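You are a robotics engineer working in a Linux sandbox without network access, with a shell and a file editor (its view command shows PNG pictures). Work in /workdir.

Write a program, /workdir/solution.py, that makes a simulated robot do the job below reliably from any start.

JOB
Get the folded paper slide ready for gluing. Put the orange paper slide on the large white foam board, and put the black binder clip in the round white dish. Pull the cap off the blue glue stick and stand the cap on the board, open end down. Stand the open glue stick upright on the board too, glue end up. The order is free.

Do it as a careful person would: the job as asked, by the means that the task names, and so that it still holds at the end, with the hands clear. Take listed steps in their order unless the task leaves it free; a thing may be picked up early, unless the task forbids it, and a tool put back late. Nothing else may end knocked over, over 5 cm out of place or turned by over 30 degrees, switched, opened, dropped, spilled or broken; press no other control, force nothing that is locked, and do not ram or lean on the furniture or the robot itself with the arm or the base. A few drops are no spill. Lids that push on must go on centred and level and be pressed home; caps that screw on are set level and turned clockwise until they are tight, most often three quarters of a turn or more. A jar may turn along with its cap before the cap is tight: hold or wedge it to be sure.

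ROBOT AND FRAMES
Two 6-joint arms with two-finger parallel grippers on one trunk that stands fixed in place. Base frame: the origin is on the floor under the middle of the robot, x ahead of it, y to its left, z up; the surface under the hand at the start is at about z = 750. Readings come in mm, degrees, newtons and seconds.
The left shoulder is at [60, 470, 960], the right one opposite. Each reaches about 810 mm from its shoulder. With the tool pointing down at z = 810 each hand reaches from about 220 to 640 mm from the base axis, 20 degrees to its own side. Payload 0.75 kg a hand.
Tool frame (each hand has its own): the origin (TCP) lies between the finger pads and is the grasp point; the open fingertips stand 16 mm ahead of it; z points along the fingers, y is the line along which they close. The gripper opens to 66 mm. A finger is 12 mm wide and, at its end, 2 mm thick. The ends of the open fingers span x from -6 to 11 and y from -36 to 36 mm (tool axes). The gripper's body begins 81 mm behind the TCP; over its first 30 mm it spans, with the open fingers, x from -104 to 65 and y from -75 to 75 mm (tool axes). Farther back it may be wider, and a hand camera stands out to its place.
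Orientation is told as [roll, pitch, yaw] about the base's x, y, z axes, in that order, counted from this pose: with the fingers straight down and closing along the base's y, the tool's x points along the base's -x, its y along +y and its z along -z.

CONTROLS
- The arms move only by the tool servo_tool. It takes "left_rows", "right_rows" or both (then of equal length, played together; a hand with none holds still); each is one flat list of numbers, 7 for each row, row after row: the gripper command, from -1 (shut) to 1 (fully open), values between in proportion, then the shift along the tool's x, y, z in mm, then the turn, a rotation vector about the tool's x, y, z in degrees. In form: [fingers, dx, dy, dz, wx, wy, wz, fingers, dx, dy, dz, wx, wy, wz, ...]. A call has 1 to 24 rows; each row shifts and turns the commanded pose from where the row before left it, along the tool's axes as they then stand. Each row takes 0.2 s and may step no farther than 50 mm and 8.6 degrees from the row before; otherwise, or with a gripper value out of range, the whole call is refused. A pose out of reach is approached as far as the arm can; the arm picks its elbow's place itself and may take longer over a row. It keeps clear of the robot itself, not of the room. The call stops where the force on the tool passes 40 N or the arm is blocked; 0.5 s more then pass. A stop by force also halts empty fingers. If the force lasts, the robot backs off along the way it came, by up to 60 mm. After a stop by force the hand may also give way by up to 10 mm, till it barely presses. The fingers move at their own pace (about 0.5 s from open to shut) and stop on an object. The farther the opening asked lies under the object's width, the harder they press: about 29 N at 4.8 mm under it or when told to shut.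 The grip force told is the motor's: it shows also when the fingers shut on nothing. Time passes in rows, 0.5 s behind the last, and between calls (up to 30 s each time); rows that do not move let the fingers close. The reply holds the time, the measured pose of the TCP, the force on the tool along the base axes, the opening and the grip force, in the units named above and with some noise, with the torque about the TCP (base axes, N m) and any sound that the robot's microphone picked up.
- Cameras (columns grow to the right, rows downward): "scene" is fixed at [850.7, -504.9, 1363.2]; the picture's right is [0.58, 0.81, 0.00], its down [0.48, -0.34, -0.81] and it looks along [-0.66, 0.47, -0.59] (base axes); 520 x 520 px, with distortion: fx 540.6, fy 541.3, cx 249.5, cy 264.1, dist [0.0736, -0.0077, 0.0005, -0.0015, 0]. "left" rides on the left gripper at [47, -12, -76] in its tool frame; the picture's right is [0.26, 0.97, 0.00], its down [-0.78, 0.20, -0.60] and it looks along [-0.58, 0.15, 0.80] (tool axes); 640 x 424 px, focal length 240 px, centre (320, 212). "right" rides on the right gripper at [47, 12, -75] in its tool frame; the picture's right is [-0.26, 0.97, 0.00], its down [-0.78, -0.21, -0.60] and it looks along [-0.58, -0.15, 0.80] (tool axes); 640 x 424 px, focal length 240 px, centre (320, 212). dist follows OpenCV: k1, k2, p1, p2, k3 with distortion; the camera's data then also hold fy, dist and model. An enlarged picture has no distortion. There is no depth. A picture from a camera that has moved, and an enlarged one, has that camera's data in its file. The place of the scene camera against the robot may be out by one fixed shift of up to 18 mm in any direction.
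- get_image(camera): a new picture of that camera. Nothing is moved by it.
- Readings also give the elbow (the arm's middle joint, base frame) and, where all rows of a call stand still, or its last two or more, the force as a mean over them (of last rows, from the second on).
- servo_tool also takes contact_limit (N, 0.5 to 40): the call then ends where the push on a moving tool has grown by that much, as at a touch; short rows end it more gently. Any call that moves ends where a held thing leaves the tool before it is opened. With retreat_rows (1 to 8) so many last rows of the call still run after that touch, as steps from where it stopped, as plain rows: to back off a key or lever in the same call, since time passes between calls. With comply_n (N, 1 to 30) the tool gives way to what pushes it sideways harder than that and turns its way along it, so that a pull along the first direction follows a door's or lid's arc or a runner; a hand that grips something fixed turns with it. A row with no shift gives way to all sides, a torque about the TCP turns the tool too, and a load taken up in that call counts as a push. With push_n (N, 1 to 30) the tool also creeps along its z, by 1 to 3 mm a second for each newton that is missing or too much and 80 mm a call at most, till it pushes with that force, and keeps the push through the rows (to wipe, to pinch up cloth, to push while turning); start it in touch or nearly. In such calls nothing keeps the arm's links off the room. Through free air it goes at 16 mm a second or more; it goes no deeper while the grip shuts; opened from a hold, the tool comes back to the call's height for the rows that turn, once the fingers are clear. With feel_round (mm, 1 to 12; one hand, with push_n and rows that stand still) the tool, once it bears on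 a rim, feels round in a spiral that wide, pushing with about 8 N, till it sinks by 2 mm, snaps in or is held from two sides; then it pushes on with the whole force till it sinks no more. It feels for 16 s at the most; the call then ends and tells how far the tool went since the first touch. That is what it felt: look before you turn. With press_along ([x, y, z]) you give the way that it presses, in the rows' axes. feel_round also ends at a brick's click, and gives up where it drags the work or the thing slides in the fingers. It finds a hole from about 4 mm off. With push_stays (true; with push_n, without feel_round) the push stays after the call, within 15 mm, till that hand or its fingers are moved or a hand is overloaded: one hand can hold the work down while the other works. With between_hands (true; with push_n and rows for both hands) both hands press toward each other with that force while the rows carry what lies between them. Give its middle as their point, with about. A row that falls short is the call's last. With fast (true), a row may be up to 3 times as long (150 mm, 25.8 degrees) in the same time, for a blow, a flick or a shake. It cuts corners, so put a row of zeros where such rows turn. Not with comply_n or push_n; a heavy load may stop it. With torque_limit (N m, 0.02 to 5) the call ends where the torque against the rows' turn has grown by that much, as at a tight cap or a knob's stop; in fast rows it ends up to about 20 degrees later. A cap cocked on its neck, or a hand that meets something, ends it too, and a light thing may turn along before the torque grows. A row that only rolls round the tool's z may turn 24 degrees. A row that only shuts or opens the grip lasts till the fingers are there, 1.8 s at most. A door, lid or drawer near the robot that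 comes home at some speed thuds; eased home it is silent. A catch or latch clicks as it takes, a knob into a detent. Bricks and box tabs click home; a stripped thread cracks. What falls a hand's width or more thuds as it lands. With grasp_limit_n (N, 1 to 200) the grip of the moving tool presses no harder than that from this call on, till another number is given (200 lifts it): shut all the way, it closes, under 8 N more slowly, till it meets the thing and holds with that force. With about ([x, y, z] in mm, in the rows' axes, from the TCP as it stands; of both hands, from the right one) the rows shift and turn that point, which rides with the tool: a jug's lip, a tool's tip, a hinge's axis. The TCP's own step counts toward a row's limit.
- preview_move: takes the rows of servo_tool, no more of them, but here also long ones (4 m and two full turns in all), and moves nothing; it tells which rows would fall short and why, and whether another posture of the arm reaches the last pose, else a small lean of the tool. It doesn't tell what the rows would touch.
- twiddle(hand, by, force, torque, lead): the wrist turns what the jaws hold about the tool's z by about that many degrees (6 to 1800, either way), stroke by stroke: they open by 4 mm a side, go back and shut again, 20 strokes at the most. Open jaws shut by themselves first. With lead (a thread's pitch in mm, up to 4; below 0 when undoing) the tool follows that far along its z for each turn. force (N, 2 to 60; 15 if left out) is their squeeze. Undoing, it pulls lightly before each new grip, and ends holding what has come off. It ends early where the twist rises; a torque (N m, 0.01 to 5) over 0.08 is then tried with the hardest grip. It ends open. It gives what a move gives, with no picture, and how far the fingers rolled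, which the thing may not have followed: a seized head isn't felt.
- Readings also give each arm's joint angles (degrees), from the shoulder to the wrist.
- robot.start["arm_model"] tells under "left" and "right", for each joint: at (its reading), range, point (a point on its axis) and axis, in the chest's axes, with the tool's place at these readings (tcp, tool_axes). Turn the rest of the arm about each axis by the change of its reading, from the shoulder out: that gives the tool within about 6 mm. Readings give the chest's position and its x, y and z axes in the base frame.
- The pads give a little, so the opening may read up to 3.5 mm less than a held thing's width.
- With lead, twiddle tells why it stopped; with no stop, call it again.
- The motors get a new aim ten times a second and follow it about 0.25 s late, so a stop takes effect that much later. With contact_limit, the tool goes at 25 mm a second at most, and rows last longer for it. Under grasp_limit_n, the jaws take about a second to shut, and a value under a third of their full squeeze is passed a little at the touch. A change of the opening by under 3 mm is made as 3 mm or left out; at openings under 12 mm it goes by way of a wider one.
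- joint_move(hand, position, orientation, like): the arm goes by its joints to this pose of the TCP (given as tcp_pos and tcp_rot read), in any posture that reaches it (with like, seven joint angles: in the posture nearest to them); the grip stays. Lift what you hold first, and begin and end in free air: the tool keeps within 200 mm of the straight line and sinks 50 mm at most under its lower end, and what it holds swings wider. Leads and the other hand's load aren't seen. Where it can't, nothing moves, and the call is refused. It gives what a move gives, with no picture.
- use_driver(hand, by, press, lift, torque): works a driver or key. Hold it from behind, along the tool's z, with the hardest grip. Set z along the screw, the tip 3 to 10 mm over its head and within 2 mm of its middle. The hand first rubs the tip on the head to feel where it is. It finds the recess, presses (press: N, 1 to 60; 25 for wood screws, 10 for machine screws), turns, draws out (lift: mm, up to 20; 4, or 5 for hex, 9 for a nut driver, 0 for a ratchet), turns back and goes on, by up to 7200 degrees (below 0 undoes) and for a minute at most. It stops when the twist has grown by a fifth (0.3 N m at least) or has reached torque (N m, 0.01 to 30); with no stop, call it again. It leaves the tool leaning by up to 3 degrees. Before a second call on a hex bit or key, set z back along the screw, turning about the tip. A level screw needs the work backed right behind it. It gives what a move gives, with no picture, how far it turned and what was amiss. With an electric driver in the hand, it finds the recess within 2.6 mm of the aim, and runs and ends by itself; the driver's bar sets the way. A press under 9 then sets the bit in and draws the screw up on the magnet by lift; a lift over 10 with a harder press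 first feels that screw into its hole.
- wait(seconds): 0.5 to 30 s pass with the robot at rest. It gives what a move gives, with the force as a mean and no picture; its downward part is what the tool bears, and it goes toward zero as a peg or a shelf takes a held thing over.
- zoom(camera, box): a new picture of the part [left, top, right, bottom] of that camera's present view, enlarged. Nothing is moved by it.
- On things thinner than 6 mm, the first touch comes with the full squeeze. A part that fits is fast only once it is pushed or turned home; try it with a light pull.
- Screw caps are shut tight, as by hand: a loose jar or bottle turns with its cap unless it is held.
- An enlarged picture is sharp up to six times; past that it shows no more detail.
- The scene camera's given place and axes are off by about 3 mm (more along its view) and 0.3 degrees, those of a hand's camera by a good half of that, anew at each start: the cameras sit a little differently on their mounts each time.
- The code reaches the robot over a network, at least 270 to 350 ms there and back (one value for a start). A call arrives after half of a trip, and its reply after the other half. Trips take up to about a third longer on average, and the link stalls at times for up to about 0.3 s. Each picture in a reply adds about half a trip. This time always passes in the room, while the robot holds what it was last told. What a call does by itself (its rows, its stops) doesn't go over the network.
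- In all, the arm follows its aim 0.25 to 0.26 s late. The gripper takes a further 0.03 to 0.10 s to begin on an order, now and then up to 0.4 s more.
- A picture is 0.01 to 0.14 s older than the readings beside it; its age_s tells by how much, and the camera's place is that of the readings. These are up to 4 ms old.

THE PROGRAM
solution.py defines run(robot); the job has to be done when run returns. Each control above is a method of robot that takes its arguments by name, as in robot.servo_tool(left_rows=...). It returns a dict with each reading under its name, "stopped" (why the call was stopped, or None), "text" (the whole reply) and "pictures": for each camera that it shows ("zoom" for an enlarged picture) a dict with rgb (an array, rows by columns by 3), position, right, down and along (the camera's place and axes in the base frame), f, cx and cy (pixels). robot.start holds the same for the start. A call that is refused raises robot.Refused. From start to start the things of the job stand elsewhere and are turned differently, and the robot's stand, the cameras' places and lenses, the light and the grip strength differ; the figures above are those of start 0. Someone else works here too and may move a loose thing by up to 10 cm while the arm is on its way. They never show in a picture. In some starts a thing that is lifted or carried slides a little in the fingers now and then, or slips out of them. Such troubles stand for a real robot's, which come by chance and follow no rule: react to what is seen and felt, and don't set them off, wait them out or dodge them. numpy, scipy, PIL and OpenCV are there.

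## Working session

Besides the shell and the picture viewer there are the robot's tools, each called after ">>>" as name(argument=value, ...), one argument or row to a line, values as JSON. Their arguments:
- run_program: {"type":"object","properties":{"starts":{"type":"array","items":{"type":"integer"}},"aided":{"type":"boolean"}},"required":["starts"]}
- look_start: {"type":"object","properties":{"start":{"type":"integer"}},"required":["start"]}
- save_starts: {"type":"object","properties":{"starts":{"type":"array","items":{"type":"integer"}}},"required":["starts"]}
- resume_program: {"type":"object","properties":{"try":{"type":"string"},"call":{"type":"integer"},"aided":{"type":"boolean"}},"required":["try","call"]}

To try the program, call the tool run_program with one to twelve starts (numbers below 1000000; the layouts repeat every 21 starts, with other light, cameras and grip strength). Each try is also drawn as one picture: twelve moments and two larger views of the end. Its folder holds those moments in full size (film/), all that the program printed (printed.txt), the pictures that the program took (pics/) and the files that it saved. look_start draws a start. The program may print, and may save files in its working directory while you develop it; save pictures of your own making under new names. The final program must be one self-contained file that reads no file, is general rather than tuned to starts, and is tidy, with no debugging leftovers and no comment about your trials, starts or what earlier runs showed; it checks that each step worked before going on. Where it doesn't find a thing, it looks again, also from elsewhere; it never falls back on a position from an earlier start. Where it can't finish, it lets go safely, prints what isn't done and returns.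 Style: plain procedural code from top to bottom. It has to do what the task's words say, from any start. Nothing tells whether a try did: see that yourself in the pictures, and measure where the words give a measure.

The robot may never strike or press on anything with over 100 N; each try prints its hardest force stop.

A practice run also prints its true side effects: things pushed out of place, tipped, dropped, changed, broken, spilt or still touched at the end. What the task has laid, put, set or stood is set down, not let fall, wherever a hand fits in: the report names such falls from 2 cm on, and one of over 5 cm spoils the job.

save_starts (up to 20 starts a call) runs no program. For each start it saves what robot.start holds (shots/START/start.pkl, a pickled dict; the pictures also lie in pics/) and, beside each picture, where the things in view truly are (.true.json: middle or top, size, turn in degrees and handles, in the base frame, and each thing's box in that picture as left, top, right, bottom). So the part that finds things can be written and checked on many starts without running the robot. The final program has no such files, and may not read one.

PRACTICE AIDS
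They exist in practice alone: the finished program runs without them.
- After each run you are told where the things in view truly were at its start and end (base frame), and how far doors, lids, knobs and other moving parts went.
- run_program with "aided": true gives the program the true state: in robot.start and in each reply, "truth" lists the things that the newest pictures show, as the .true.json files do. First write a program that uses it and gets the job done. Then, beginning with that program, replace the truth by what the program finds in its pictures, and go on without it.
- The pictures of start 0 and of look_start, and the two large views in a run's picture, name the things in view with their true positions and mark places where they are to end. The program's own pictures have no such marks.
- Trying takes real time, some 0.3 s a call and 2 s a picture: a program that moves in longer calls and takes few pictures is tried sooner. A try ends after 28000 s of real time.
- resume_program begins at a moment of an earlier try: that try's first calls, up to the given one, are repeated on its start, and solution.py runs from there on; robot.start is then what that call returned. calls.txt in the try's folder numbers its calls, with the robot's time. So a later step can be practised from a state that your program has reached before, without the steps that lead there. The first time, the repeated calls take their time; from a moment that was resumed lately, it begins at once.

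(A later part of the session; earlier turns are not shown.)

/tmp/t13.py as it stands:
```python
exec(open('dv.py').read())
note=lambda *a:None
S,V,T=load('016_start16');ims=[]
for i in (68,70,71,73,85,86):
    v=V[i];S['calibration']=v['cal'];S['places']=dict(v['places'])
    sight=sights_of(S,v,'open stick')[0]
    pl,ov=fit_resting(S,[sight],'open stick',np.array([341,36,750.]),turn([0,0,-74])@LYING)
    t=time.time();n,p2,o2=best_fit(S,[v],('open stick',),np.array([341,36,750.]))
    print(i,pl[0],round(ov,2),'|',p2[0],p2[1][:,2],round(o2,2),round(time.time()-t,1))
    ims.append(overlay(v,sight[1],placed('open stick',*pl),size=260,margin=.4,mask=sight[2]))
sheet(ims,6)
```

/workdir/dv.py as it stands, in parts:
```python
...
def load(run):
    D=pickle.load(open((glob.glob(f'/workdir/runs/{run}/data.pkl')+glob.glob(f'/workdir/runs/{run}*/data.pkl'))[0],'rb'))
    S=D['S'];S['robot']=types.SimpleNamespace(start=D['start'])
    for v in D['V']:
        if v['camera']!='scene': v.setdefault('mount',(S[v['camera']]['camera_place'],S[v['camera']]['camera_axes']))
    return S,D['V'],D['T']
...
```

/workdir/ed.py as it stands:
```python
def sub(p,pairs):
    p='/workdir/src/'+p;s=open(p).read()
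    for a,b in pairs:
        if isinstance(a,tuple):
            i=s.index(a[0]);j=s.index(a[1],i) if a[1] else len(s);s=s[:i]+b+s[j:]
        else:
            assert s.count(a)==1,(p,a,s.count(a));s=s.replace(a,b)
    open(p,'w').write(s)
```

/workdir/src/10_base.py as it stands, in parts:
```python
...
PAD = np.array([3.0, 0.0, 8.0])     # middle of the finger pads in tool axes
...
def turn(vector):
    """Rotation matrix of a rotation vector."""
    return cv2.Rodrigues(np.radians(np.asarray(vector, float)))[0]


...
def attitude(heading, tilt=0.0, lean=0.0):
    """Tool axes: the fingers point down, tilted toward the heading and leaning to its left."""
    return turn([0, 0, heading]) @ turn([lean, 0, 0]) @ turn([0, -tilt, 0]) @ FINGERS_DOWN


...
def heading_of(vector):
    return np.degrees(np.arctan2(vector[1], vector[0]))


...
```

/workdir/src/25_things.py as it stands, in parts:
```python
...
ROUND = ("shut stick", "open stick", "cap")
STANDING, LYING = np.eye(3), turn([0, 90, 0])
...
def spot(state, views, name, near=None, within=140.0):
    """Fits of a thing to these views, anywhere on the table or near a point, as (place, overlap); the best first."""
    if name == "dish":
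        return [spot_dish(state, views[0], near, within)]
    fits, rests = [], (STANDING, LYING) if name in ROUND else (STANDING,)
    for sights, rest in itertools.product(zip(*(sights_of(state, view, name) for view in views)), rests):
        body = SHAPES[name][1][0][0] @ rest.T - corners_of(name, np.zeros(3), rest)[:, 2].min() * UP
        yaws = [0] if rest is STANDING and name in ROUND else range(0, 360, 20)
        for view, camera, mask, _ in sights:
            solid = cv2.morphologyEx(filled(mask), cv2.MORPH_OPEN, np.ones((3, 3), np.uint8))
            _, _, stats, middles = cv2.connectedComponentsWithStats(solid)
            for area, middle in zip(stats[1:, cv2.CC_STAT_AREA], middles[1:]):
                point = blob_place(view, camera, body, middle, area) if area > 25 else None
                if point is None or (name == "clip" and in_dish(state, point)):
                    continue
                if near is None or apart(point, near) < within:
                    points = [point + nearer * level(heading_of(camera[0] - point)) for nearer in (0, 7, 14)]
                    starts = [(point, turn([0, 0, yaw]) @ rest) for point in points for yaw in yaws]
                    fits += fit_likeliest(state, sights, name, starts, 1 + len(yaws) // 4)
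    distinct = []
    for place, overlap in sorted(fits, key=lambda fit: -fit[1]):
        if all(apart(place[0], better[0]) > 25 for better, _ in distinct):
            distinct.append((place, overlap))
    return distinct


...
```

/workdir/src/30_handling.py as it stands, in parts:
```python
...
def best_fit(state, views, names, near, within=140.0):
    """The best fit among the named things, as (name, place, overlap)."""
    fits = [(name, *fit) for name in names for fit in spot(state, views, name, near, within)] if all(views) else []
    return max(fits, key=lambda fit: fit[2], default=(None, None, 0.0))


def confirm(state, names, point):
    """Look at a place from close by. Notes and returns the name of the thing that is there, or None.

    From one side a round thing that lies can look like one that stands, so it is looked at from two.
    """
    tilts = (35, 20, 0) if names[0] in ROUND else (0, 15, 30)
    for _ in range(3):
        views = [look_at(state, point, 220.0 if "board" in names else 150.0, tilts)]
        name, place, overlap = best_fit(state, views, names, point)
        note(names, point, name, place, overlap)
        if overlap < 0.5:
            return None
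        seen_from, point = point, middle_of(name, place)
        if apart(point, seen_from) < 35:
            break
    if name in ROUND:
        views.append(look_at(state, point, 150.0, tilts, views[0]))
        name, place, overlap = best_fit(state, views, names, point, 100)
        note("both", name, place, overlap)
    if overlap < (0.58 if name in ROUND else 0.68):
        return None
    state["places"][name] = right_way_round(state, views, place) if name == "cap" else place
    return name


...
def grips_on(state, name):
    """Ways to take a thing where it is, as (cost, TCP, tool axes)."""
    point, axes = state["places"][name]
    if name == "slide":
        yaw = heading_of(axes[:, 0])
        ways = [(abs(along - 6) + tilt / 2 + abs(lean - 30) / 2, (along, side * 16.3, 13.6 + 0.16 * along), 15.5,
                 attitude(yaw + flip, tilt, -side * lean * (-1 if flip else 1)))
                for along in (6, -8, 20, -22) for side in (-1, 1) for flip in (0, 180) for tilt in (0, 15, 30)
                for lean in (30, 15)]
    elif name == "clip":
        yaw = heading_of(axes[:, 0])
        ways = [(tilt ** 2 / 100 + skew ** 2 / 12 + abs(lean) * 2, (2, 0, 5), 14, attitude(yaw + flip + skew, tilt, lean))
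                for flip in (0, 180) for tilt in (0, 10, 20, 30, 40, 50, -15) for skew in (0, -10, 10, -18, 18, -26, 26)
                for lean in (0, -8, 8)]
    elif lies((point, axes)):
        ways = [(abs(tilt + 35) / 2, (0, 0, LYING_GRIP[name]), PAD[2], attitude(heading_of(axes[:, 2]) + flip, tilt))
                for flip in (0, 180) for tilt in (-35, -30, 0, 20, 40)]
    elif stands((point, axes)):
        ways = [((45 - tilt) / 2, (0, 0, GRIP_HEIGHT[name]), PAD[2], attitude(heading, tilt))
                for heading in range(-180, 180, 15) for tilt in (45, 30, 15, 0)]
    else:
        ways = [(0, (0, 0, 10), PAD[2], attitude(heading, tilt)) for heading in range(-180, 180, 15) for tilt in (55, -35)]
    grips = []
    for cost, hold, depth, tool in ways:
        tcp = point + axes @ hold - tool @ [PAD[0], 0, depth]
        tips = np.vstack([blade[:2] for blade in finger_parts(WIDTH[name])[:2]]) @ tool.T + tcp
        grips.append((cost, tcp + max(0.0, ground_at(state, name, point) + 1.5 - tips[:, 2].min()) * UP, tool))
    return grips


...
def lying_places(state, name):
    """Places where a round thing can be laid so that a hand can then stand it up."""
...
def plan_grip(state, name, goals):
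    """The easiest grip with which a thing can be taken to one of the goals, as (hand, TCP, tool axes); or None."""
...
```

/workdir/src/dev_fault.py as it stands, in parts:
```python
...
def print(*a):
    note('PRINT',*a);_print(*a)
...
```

```bash
cd /workdir && python3 - <<'EOF'
from ed import sub
sub('25_things.py',[
('''for nearer in (0, 7, 14)]''','''for nearer in (0, 6, 12, 18)]'''),
])
sub('30_handling.py',[
('''        if overlap < 0.5:
            return None
        seen_from''','''        if overlap < (0.25 if name in ROUND else 0.5):
            return None
        seen_from'''),
('best_fit(state, views, names, point, 100)','best_fit(state, views, names, point)'),
])
EOF
python3 /tmp/t13.py; cat > /tmp/t14.py <<'EOF'
exec(open('dv.py').read())
note=lambda *a:None
S,V,T=load('016_start12');v=V[43];S['calibration']=v['cal'];S['places']=dict(v['places'])
def showplan(S,name):
  for places in (goals_for,stopovers,lying_places):
    t=time.time();g=places(S,name);p=plan_grip(S,name,g);print(places.__name__,len(g),p and (p[0],p[2][:,2]),round(time.time()-t,1))
    if p: break
print(S['places']['cap']);showplan(S,'cap')
S,V,T=load('016_start16');v=V[70];S['calibration']=v['cal'];S['places']=dict(v['places']);S['places']['open stick']=(np.array([325.2,95.2,765]),turn([0,0,-74])@LYING);showplan(S,'open stick')
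EOF
python3 /tmp/t14.py
```

```text
68 [324.9   93.83 765.  ] 0.7 | [324.91  93.83 765.  ] [ 0.3  -0.95  0.  ] 0.7 0.9
70 [325.26  95.2  765.  ] 0.82 | [325.41  95.22 765.  ] [ 0.27 -0.96  0.  ] 0.81 1.0
71 [324.71  93.8  765.  ] 0.74 | [324.72  93.77 765.  ] [ 0.28 -0.96  0.  ] 0.74 0.8
73 [324.51  93.64 765.  ] 0.75 | [324.51  93.61 765.  ] [ 0.28 -0.96  0.  ] 0.75 1.0
85 [325.24  95.22 765.  ] 0.82 | [325.24  95.21 765.  ] [ 0.28 -0.96  0.  ] 0.82 0.9
86 [324.85  94.   765.  ] 0.77 | [324.81  94.   765.  ] [ 0.28 -0.96  0.  ] 0.77 1.0
(array([321.37, 121.02, 778.  ]), array([[ 1.,  0.,  0.],
       [ 0., -1., -0.],
       [ 0.,  0., -1.]]))
goals_for 15 None 2.2
stopovers 12 None 1.8
lying_places 3 None 16.7
goals_for 9 ('right', array([-0.16,  0.55, -0.82])) 0.3
```

```bash
cd /workdir && cat > /tmp/t15.py <<'EOF'
exec(open('dv.py').read())
note=lambda *a:None
src=open('src/30_handling.py').read()
exec(src.replace('(0, 0, 10), PAD[2], attitude(heading, tilt)) for heading in range(-180, 180, 15) for tilt in (55, -35)',sys.argv[1]))
S,V,T=load('016_start12');v=V[43];S['calibration']=v['cal'];S['places']=dict(v['places'])
for p in ([321,121,778],[345,5,773],[300,170,778]):
    S['places']['cap']=(np.array(p,float),turn([180,0,0]))
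    t=time.time();g=lying_places(S,'cap');pl=plan_grip(S,'cap',g);print([(x[0][:2].round().tolist(),round(heading_of(x[1][:,2]))) for x in g],pl and (pl[0],pl[2][:,2]),round(time.time()-t,1))
EOF
python3 /tmp/t15.py "(0, 0, 8), PAD[2], attitude(heading, tilt)) for heading in range(-180, 180, 15) for tilt in (52, -38)" & python3 /tmp/t15.py "(0, 0, 8), PAD[2], attitude(heading, tilt)) for heading in range(-180, 180, 15) for tilt in (-40,)" > /tmp/o1; wait; echo; cat /tmp/o1
```

```text
[([321.0, 121.0], 30), ([321.0, 121.0], 60), ([390.0, -40.0], 180)] None 16.7
[([390.0, -40.0], 180)] None 12.1
[([300.0, 170.0], 0), ([300.0, 170.0], 30), ([300.0, 170.0], 60), ([390.0, -40.0], 180)] None 16.9

[([321.0, 121.0], 30), ([321.0, 121.0], 60), ([390.0, -40.0], 180)] None 16.5
[([390.0, -40.0], 180)] None 12.0
[([300.0, 170.0], 0), ([300.0, 170.0], 30), ([300.0, 170.0], 60), ([390.0, -40.0], 180)] None 16.6
```

```bash
cd /workdir && wc -l src/*.py && cat src/10_base.py
```

```text
  546 src/10_base.py
  141 src/20_vision.py
  265 src/25_things.py
  423 src/30_handling.py
  168 src/40_job.py
   47 src/dev_collect.py
   89 src/dev_fault.py
   59 src/dev_pull.py
   29 src/dev_wrap.py
 1767 total
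"""Get the folded paper slide ready for gluing.

The hands' true poses are found by matching the table's grain in the hand cameras against a map of it
from the scene camera. Things are found by colour and measured by fitting their outlines.
Units are millimetres and degrees; places are in the base frame.
"""
import itertools

import cv2
import numpy as np
from scipy.optimize import least_squares
from scipy.spatial.transform import Rotation

HANDS = ("left", "right")
TABLE = 750.0
UP = np.array([0.0, 0.0, 1.0])
FINGERS_DOWN = np.diag([-1.0, 1.0, -1.0])
JOINTS = [0, 1, 3, 4, 5, 6]         # the third joint of the readings does not move
WIDE = 66.0                         # full opening
PAD = np.array([3.0, 0.0, 8.0])     # middle of the finger pads in tool axes
HAND_LENGTH = 200.0                 # wrist to TCP
REACH = 592.0                       # shoulder to wrist, short of a stretched arm
CLEAR = TABLE + 135.0               # TCP height that passes over all things
LOOK_BACK = 110.0                   # from how far back along the fingers a thing is first measured
PLINTH = (182.0, 836.0)             # front and top of the robot's own plinth
STIFFNESS = np.array([200, 230, 350, 90, 100, 30.0])    # of the joints, in N m a radian

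# The parts of the job, by the thing that each is about.
PARTS = {"open stick": "standing the open glue stick on the board", "cap": "standing the cap on the board",
         "slide": "putting the slide on the board", "clip": "putting the clip in the dish"}
# For each thing: its width between the fingers, their opening before and after, and how high it is carried.
WIDTH = {"shut stick": 19.5, "open stick": 19, "cap": 19.5, "slide": 0, "clip": 31}
OPENING = {"shut stick": 44, "open stick": 44, "cap": 40, "slide": 16, "clip": 44}
CARRY_HEIGHT = {"shut stick": 10, "open stick": 10, "cap": 10, "slide": 25, "clip": 20}
# How far from its foot a round thing is gripped, standing and lying.
GRIP_HEIGHT = {"shut stick": 75, "open stick": 42, "cap": 15}
LYING_GRIP = {"shut stick": 46, "open stick": 40, "cap": 14}
# Where the things may go on the board, the best place first.
STICK_SPOTS = [(x, y) for y in (-80, -95, -55) for x in (0, -35, 35)]
CAP_SPOTS = [(x, y) for y in (-30, -5, -60, -90, 30) for x in (0, 45, -45)]
SLIDE_SPOTS = [(0, 58), (0, 70), (0, 40), (0, 0), (0, -55)]
DESTINATION = {"shut stick": ("board", STICK_SPOTS), "open stick": ("board", STICK_SPOTS), "cap": ("board", CAP_SPOTS),
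               "slide": ("board", SLIDE_SPOTS), "clip": ("dish", [(0, 0)])}

# Calibration vector: scene camera shift and turn, then for each arm its joint offsets, the sag of four
# joints, and a shift and turn of the tool.
SCENE_PART = slice(0, 6)
ARM_PART = {"left": slice(6, 22), "right": slice(22, 38)}
NO_ERROR = np.zeros(16)
ARM_SPREAD = [2, 1, 1, 4, 2.5, 4] + [1] * 4 + [2] * 3 + [0.3] * 3
CALIBRATION_SPREAD = np.array([12] * 3 + [0.35] * 3 + ARM_SPREAD * 2, float)
ARM_DRIFT = np.array([0] * 10 + [0.5] * 3 + [0.08] * 3)
MAP_BOX = (130, 800, -540, 540)     # x and y range of the table's map, one pixel a millimetre

# The corners of a shut finger's two convex parts, in tool axes.
BLADE = [(8, 0.4, 18.5), (-2.6, 0.4, 18.5), (-27, 6.5, -56.5), (20.6, 6.5, -41.5), (18.5, 24.3, -34.5), (-27, 24, -56.5)]
KNUCKLE = [(x, y, z) for x, z in ((22, -40), (30, -47), (29, -58), (24, -72), (-27, -72), (-27, -56)) for y in (5, 24)]


class Failed(Exception):
    """A step did not work out."""


# ---------------------------------------------------------------- geometry and kinematics

def turn(vector):
    """Rotation matrix of a rotation vector."""
    return cv2.Rodrigues(np.radians(np.asarray(vector, float)))[0]


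def turn_between(a, b):
    """Rotation vector, in base axes, that takes the axes a to the axes b."""
    return Rotation.from_matrix(b @ a.T).as_rotvec(degrees=True)


def swing(a, b):
    """The least turn that takes the direction a to the direction b."""
    axis = np.cross(a, b) + [1e-9, 0, 0]
    return turn(axis / np.linalg.norm(axis) * np.degrees(np.arctan2(np.linalg.norm(axis), np.dot(a, b))))


def attitude(heading, tilt=0.0, lean=0.0):
    """Tool axes: the fingers point down, tilted toward the heading and leaning to its left."""
    return turn([0, 0, heading]) @ turn([lean, 0, 0]) @ turn([0, -tilt, 0]) @ FINGERS_DOWN


def level(heading):
    return np.array([np.cos(np.radians(heading)), np.sin(np.radians(heading)), 0.0])


def heading_of(vector):
    return np.degrees(np.arctan2(vector[1], vector[0]))


def wrap(angle, period=360.0):
    return (angle + period / 2) % period - period / 2


def at_height(point, z):
    return np.array([point[0], point[1], z], float)


def apart(a, b):
    """Distance on the table."""
    return float(np.hypot(a[0] - b[0], a[1] - b[1]))


def chain(arm, q):
    """TCP, tool axes and Jacobian (per radian) of the ideal arm."""
    rot, shift, axes, points = np.eye(3), np.zeros(3), [], []
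    for axis, point, angle in zip(arm["axis"], arm["point"], q - arm["zero"]):
        axes.append(rot @ axis)
        points.append(rot @ point + shift)
        step = turn(axis * angle)
        shift = shift + rot @ (point - step @ point)
        rot = rot @ step
    tcp = rot @ arm["tcp"] + shift
    return tcp, rot @ arm["axes"], np.vstack([np.cross(axes, tcp - np.array(points)).T, np.transpose(axes)])


def forward(arm, q, error=NO_ERROR):
    """TCP, tool axes and Jacobian at the read joint angles q, for an arm with the given errors."""
    tcp, axes, jacobian = chain(arm, q)
    if not error.any():
        return tcp, axes, jacobian
    bent = q + error[:6]
    bent[1:5] += error[6:10] * jacobian[2, 1:5] / 500
    tcp, axes, jacobian = chain(arm, bent)
    return tcp + axes @ error[10:13], axes @ turn(error[13:]), jacobian


def inverse(arm, tcp, axes, seed, error=NO_ERROR):
    """Joint angles near the seed for a tool pose, or None."""
    q, weight = np.array(seed, float), np.array([1, 1, 1, 200, 200, 200.0])
    for _ in range(40):
        p, r, jacobian = forward(arm, q, error)
        miss = weight * np.r_[tcp - p, np.radians(turn_between(r, axes))]
        if np.abs(miss).max() < 0.02:
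            return q
        a = jacobian * weight[:, None]
        step = np.linalg.solve(a.T @ a + 4 * np.eye(6), a.T @ miss)
        q += np.degrees(step * min(1.0, 0.3 / np.abs(step).max()))
    return None


def new_arm(start, hand):
    model, chest = start["arm_model"][hand], np.array(start["chest position"], float)
    axis = np.array(model["axis"], float)[JOINTS]
    arm = {"axis": axis / np.linalg.norm(axis, axis=1)[:, None],
           "point": np.array(model["point"], float)[JOINTS] + chest,
           "zero": np.array(model["at"], float)[JOINTS],
           "range": np.array(model["range"], float)[JOINTS],
           "tcp": np.array(model["tcp"], float) + chest,
           "axes": Rotation.from_matrix(np.transpose(model["tool_axes"])).as_matrix(),
           "play": np.zeros((2, 6)), "opening": WIDE, "matches": 0, "held": None, "aim_known": True}
    arm["shoulder"] = arm["point"][1]
    tcp, axes = read_pose(start, hand)
    picture = start["pictures"][hand]
    arm["camera_place"] = axes.T @ (picture["position"] - tcp)
    arm["camera_axes"] = axes.T @ camera_axes(picture)
    arm["camera_shift"] = np.zeros(3)
    arm["q"] = inverse(arm, tcp, axes, arm["zero"])
    arm["aim"] = arm["q"].copy()
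    return arm


def read_pose(reply, hand):
    rot = Rotation.from_euler("xyz", reply[hand + "_tcp_rot"], degrees=True).as_matrix()
    return np.array(reply[hand + "_tcp_pos"], float), rot @ FINGERS_DOWN


def new_state(robot):
    """All that the program knows: the robot's readings, its calibration and where the things are."""
    state = {"robot": robot, "now": robot.start, "calibration": np.zeros(38),
             "covariance": np.diag(CALIBRATION_SPREAD ** 2), "places": {}, "lost": {}, "laid": set(),
             "opened": False, "tries": dict.fromkeys(PARTS, 8)}
    for hand in HANDS:
        state[hand] = new_arm(robot.start, hand)
    return state


def error_of(state, hand):
    return state["calibration"][ARM_PART[hand]]


def pose_of(state, hand):
    """Where the hand truly is."""
    return forward(state[hand], state[hand]["q"], error_of(state, hand))[:2]


def posture_for(state, hand, tcp, axes):
    """Joint angles for a true tool pose, clear of the joints' limits and of a straight wrist, or None."""
    arm = state[hand]
    wrist = tcp - HAND_LENGTH * axes[:, 2]
    if not 200 < np.linalg.norm(wrist - arm["shoulder"]) < REACH:
        return None
    side = arm["axis"][0][2]
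    bearing = heading_of(wrist - arm["shoulder"])
    heading = heading_of(np.cross(axes[:, 1], UP))
    q = np.array([side * bearing, 35, 80, 0, 65, side * wrap(bearing - heading)])
    upright = attitude(heading)
    for share in (0.0, 0.4, 0.7, 1.0):
        between = turn(share * turn_between(upright, axes)) @ upright
        q = inverse(arm, wrist + HAND_LENGTH * between[:, 2], between, q, error_of(state, hand))
        if q is None:
            return None
    inside = np.all(q > arm["range"][:, 0] + 6) and np.all(q < arm["range"][:, 1] - 6)
    return q if inside and q[4] > 14 else None


# ---------------------------------------------------------------- moving

def take_readings(state, reply):
    state["now"] = reply
    for hand in HANDS:
        seed = np.array(reply[hand + "_joint angles"], float)[JOINTS]
        q = inverse(state[hand], *read_pose(reply, hand), seed)
        state[hand]["q"] = seed if q is None else q


def play_of(arm, q):
    """By how much each joint's aim has to lead it, backward and forward, to overcome its friction."""
    tcp, axes, _ = chain(arm, q)
    lever = apart(tcp - HAND_LENGTH * axes[:, 2], arm["shoulder"])
    usual = np.array([[-0.2, 0.65 - 0.0048 * lever, -0.45, -0.25, -0.3, -0.25], [0.2, 0.72, 0.45, 0.25, 0.3, 0.25]])
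    return usual + arm["play"]


def rows_through(arm, aims):
    """Rows that take the commanded pose through these joint aims."""
    rows, (tcp, axes, _) = [], chain(arm, arm["aim"])
    for aim in aims:
        goal, goal_axes, _ = chain(arm, aim)
        shift, spin = goal - tcp, turn_between(axes, goal_axes)
        count = int(max(np.linalg.norm(shift) / 48, np.linalg.norm(spin) / 8.3)) + 1
        for _ in range(count):
            rows.append([2 * arm["opening"] / WIDE - 1, *(axes.T @ shift / count), *(axes.T @ spin / count)])
            axes = turn(spin / count) @ axes
        tcp = goal
    return rows


def lose(state, hand):
    """Note that the held thing has slipped out, and where to look for it."""
    name, state[hand]["held"] = state[hand]["held"][0], None
    state["places"].pop(name, None)
    state["lost"][name] = at_height(pose_of(state, hand)[0], TABLE)
    raise Failed("the %s has slipped out" % name)


def send(state, aims, **options):
    """Command each named hand's joint aims in turn. Tells whether no arm was stopped or fell short."""
    rows = {hand: rows_through(state[hand], aims[hand]) for hand in aims}
    for first in range(0, max(map(len, rows.values())), 24):
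        flat = {hand + "_rows": np.ravel(rows[hand][first:first + 24]).tolist() for hand in aims}
        reply = state["robot"].servo_tool(**flat, **options)
        take_readings(state, reply)
        if reply["stopped"] or any("out of reach" in key for key in reply):
            print("a move ended early:", reply["stopped"] or "out of reach")
            for hand in aims:
                state[hand].update(aim=state[hand]["q"].copy(), aim_known=False)
            for hand in aims:
                if state[hand]["held"] and "(%s hand): the held thing left" % hand in (reply["stopped"] or ""):
                    lose(state, hand)
            return False
    for hand in aims:
        state[hand]["aim"] = np.array(aims[hand][-1])
    return True


def follow(state, hand, path, learn=True):
    """Move through joint postures, each joint's aim leading it by its play."""
    arm = state[hand]
    lead, way, last, aims = arm["aim"] - arm["q"], np.zeros(6), arm["q"], []
    for q in path:
        moving = np.abs(q - last) > [0.03, 0.035, 0.06, 0.15, 0.12, 0.2]
        way = np.where(moving, np.sign(q - last), way)
        last = np.where(moving, q, last)
        play = play_of(arm, q)
        aims.append(last + np.where(way > 0, play[1], np.where(way < 0, play[0], lead)))
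    if not send(state, {hand: aims + aims[-1:]}):
        raise Failed("the %s hand could not finish a move" % hand)
    if learn and not arm["aim_known"]:
        arm.update(aim=arm["aim"] + arm["q"] - last, aim_known=True)
    elif learn:
        surprise = np.clip(last - arm["q"], -0.6, 0.6) * (way != 0)
        arm["play"] += surprise * np.array([np.where(way < 0, 0.55, 0.25), np.where(way > 0, 0.55, 0.25)])


def line(state, hand, tcp, axes=None, step=20.0, learn=True):
    """Move the TCP along a straight line, by so many millimetres a row."""
    arm = state[hand]
    start, start_axes = pose_of(state, hand)
    spin = np.zeros(3) if axes is None else turn_between(start_axes, axes)
    count = int(max(np.linalg.norm(tcp - start) / step, np.linalg.norm(spin) / (step / 4))) + 1
    q, path = arm["q"], []
    for share in np.arange(1, count + 1) / count:
        q = inverse(arm, start + share * (tcp - start), turn(share * spin) @ start_axes, q, error_of(state, hand))
        if q is None:
            raise Failed("a place is out of the %s hand's reach" % hand)
        path.append(q)
    follow(state, hand, path, learn)


def settle(state, hand, tcp, axes, within=1.2, tries=6):
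    """Work off what the joints' friction leaves of a move. Returns the remaining distance."""
    arm = state[hand]
    for _ in range(tries):
        here, here_axes, jacobian = forward(arm, arm["q"], error_of(state, hand))
        if np.linalg.norm(turn_between(here_axes, axes)) > 1.3 or np.linalg.norm(tcp - here) > 8:
            line(state, hand, tcp, axes)
        elif np.linalg.norm(tcp - here) > within:
            change = np.degrees(np.linalg.solve(jacobian[:3, :3], tcp - here))
            follow(state, hand, [arm["q"] + np.r_[change, 0, 0, 0]])
        else:
            break
    return np.linalg.norm(tcp - pose_of(state, hand)[0])


def travel(state, hand, tcp, axes):
    """Go to a far pose: up, across above all things, and down."""
    arm, error = state[hand], error_of(state, hand)
    here, here_axes = pose_of(state, hand)
    if here[2] < CLEAR - 10:
        line(state, hand, at_height(here, CLEAR), here_axes, step=30)
    above = at_height(tcp, max(tcp[2], CLEAR))
    goal = posture_for(state, hand, above, axes)
    if goal is None:
        raise Failed("a place is out of the %s hand's reach" % hand)
    start, path = arm["q"], []
    count = int(np.max(np.abs(goal - start) / [4, 4, 5, 7, 7, 7])) + 1
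    for share in np.arange(1, count + 1) / count:
        q = start + share * (goal - start)
        p, r, _ = forward(arm, q, error)
        if p[2] < CLEAR - 10:
            raised = inverse(arm, at_height(p, CLEAR - 10), r, q, error)
            q = q if raised is None else raised
        path.append(q)
    follow(state, hand, path)
    if tcp[2] < above[2]:
        line(state, hand, tcp, axes)


def grip(state, hand, opening, force=200.0):
    """Open or shut the fingers with the arm at rest. Returns the opening that they come to."""
    arm = state[hand]
    arm["opening"] = opening
    send(state, {hand: [arm["aim"]] * 3}, grasp_limit_n=force)
    return state["now"][hand + "_opening"]


# ---------------------------------------------------------------- cameras

def camera_axes(picture):
    return Rotation.from_matrix(np.column_stack([picture["right"], picture["down"], picture["along"]])).as_matrix()


def camera_of(state, view, calibration=None):
    """True place and axes of the camera that took a view."""
    calibration = state["calibration"] if calibration is None else calibration
    if view["camera"] == "scene":
        error = calibration[SCENE_PART]
        return view["position"] + error[:3], turn(error[3:]) @ camera_axes(view)
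    arm = state[view["camera"]]
    tcp, axes, _ = forward(arm, view["q"], calibration[ARM_PART[view["camera"]]])
    return tcp + axes @ (arm["camera_place"] + arm["camera_shift"]), axes @ arm["camera_axes"]


def project(view, camera, points):
    """Pixels of points; those behind the camera land far outside the picture."""
    local = (np.asarray(points) - camera[0]) @ camera[1]
    depth = np.maximum(local[..., 2], 1.0)
    x, y = local[..., 0] / depth, local[..., 1] / depth
    if "dist" in view:
        k1, k2, p1, p2, k3 = view["dist"]
        r = np.minimum(x * x + y * y, 2.0)
        gain = 1 + r * (k1 + r * (k2 + r * k3))
        x, y = x * gain + 2 * p1 * x * y + p2 * (r + 2 * x * x), y * gain + p1 * (r + 2 * y * y) + 2 * p2 * x * y
    pixels = np.stack([view["cx"] + view["f"] * x, view["cy"] + view.get("fy", view["f"]) * y], -1)
    return np.where(local[..., 2:] > 1, np.clip(pixels, -2e4, 2e4), -2e4)


def rays_of(view, camera, pixels):
    pixels = np.asarray(pixels, float).reshape(-1, 1, 2)
    matrix = np.array([[view["f"], 0, view["cx"]], [0, view.get("fy", view["f"]), view["cy"]], [0, 0, 1]])
    flat = cv2.undistortPoints(pixels, matrix, np.array(view.get("dist", [0.0] * 5), float))[:, 0]
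    return np.c_[flat, np.ones(len(flat))] @ camera[1].T


def meet_level(origin, rays, z=TABLE):
    """Where rays meet a level plane; those that never do land far away."""
    return origin + rays * ((z - origin[2]) / np.minimum(rays[..., 2:], -1e-3))


def as_view(state, camera, picture):
    """A picture with its camera's name and, for a hand's camera, the arm's posture."""
    view = dict(picture, camera=camera)
    if camera != "scene":
        arm = state[camera]
        axes = camera_axes(picture) @ arm["camera_axes"].T
        q = inverse(arm, picture["position"] - axes @ arm["camera_place"], axes, arm["q"])
        arm["q"] = view["q"] = arm["q"] if q is None else q
        view["opening"] = state["now"][camera + "_opening"]
        view["mount"] = (arm["camera_place"] + arm["camera_shift"], arm["camera_axes"])
    return view


def snap(state, camera):
    return as_view(state, camera, state["robot"].get_image(camera=camera)["pictures"][camera])


def zoom(state, camera, box):
    reply = state["robot"].zoom(camera=camera, box=[int(round(value)) for value in box])
    return as_view(state, camera, reply["pictures"]["zoom"])


# ---------------------------------------------------------------- calibration on the table's grain

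def table_grid(box):
    x, y = np.meshgrid(np.arange(box[0], box[1]), np.arange(box[2], box[3]), indexing="ij")
    return np.stack([x, y, np.full(x.shape, TABLE)], -1).astype(np.float32)


def grain_of(view, camera, points):
    """The table's fine pattern at a grid of points, scaled to even contrast; zero where no table shows."""
    pixels = project(view, camera, points).astype(np.float32)
    image = cv2.remap(view["rgb"], pixels[..., 0], pixels[..., 1], cv2.INTER_LINEAR)
    hue, saturation, value = cv2.split(cv2.cvtColor(cv2.GaussianBlur(image, (0, 0), 1), cv2.COLOR_RGB2HSV))
    wood = (hue > 4) & (hue < 30) & (saturation > 25) & (saturation < 140) & (value > 45)
    wood = cv2.erode(wood.astype(np.uint8), np.ones((7, 7), np.uint8)).astype(np.float32)
    grey = np.log(cv2.cvtColor(image, cv2.COLOR_RGB2GRAY).astype(np.float32) + 5)

    def blur(values, width):
        return cv2.GaussianBlur(values * wood, (0, 0), width) / (cv2.GaussianBlur(wood, (0, 0), width) + 1e-4)

    fine = blur(grey, 0.8) - blur(grey, 2.5)
    return wood * fine / np.sqrt(blur(fine * fine, 6) + 1e-6)


def map_table(state):
    """Map the table's grain from enlarged scene pictures, by the scene camera's given place."""
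    scene = state["robot"].start["pictures"]["scene"]
    given = (scene["position"], camera_axes(scene))
    size = scene["rgb"].shape[0]
    work = project(scene, given, table_grid((230, 660, -400, 420))[::10, ::10]).reshape(-1, 2)
    work = work[np.all((work > 0) & (work < size), axis=1)]
    side, grid = size * 0.3, table_grid(MAP_BOX)
    low, high = work.min(0), work.max(0)
    corners = [np.linspace(a, max(a, b - side), int(np.ceil((b - a) / side))) for a, b in zip(low, high)]
    total, count = np.zeros(grid.shape[:2], np.float32), np.zeros(grid.shape[:2], np.float32)
    for left in np.minimum(corners[0], size - side):
        for top in np.minimum(corners[1], size - side):
            if np.all((work > [left, top]) & (work < [left + side, top + side]), axis=1).sum() > 100:
                grain = grain_of(zoom(state, "scene", [left, top, left + side, top + side]), given, grid)
                total += grain
                count += grain != 0
    state["map"] = total / np.maximum(count, 1)


def map_to_table(state, points, calibration):
    """Where points of the map truly lie."""
    given, error = state["robot"].start["pictures"]["scene"]["position"], calibration[SCENE_PART]
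    return meet_level(given + error[:3], (points - given) @ turn(error[3:]).T)


def match_grain(state, view, calibration, search):
    """Pixels of a hand's view and the points of the map that show the same grain."""
    half, table_map = 16, state["map"]
    camera = camera_of(state, view, calibration)
    grid = table_grid(MAP_BOX)
    points = map_to_table(state, grid, calibration)
    grain = grain_of(view, camera, points)
    coarseness = np.sum((points - camera[0]) ** 2, axis=-1) / (camera[0][2] - TABLE) / view["f"]
    seen, found, edge = [], [], half + search
    for i in range(edge, grain.shape[0] - edge, 14):
        for j in range(edge, grain.shape[1] - edge, 14):
            if coarseness[i, j] > 2.2 or grain[i, j] == 0:
                continue
            patch, around = grain[i - half:i + half, j - half:j + half], table_map[i - edge:i + edge, j - edge:j + edge]
            if np.mean(patch != 0) < 0.85 or np.mean(around != 0) < 0.4:
                continue
            score = cv2.matchTemplate(around, patch, cv2.TM_CCORR) / patch.size
            a, b = np.unravel_index(score.argmax(), score.shape)
            if 0 < a < 2 * search and 0 < b < 2 * search and score[a, b] > 0.25:
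                fine = [(s[2] - s[0]) / (4 * s[1] - 2 * s[0] - 2 * s[2] + 1e-9)
                        for s in (score[a - 1:a + 2, b], score[a, b - 1:b + 2])]
                seen.append(points[i, j])
                found.append(grid[i, j] + [a + fine[0] - search, b + fine[1] - search, 0])
    if len(seen) < 12:
        return None
    seen, found = np.array(seen), np.array(found)
    agree = cv2.findHomography(seen[:, :2], found[:, :2], cv2.RANSAC, 2.0, maxIters=5000)[1]
    if agree is None or agree.sum() < max(12, 0.4 * len(seen)):
        return None
    agree = agree.ravel() > 0
    return project(view, camera, seen[agree]), found[agree]


def first_match(state, view):
    """A rough match of the grain. For an arm that is hardly known yet, several errors of the wrist are tried."""
    if state[view["camera"]]["matches"] >= 3:
        return match_grain(state, view, state["calibration"], 22)
    for wrist in sorted(itertools.product((0, -6, 6), (0, -4, 4), (0, -6, 6)), key=np.linalg.norm):
        guess = state["calibration"].copy()
        guess[ARM_PART[view["camera"]]][3:6] += wrist
        match = match_grain(state, view, guess, 45)
        if match is not None:
            return match
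    return None


def calibrate(state, view):
    """Update the calibration from a hand's view (an iterated Kalman step). Tells whether the grain matched."""
    prior, covariance = state["calibration"], state["covariance"].copy()
    part = ARM_PART[view["camera"]]
    covariance[part, part] += np.diag(ARM_DRIFT ** 2)
    root = np.linalg.cholesky(covariance)
    calibration = prior
    for fine in (False, True):
        match = match_grain(state, view, calibration, 4) if fine else first_match(state, view)
        if match is None:
            return False
        pixels, points = match
        weight = 2 * min(1.0, np.sqrt(30 / len(points)))

        def misses(scaled):
            guess = prior + root @ scaled
            camera = camera_of(state, view, guess)
            gap = meet_level(camera[0], rays_of(view, camera, pixels)) - map_to_table(state, points, guess)
            return np.r_[weight * gap[:, :2].ravel(), scaled]

        fit = least_squares(misses, np.linalg.solve(root, calibration - prior), method="lm", x_scale=1.0)
        calibration = prior + root @ fit.x
    if np.sum(fit.x ** 2) > 80:
        return False
    state[view["camera"]]["matches"] += 1
    state["calibration"] = calibration
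    state["covariance"] = root @ np.linalg.inv(fit.jac.T @ fit.jac) @ root.T
    return True


def look(state, hand):
    """A new view from a hand's camera, which also serves the calibration."""
    view = snap(state, hand)
    view["matched"] = calibrate(state, view)
    return view
```

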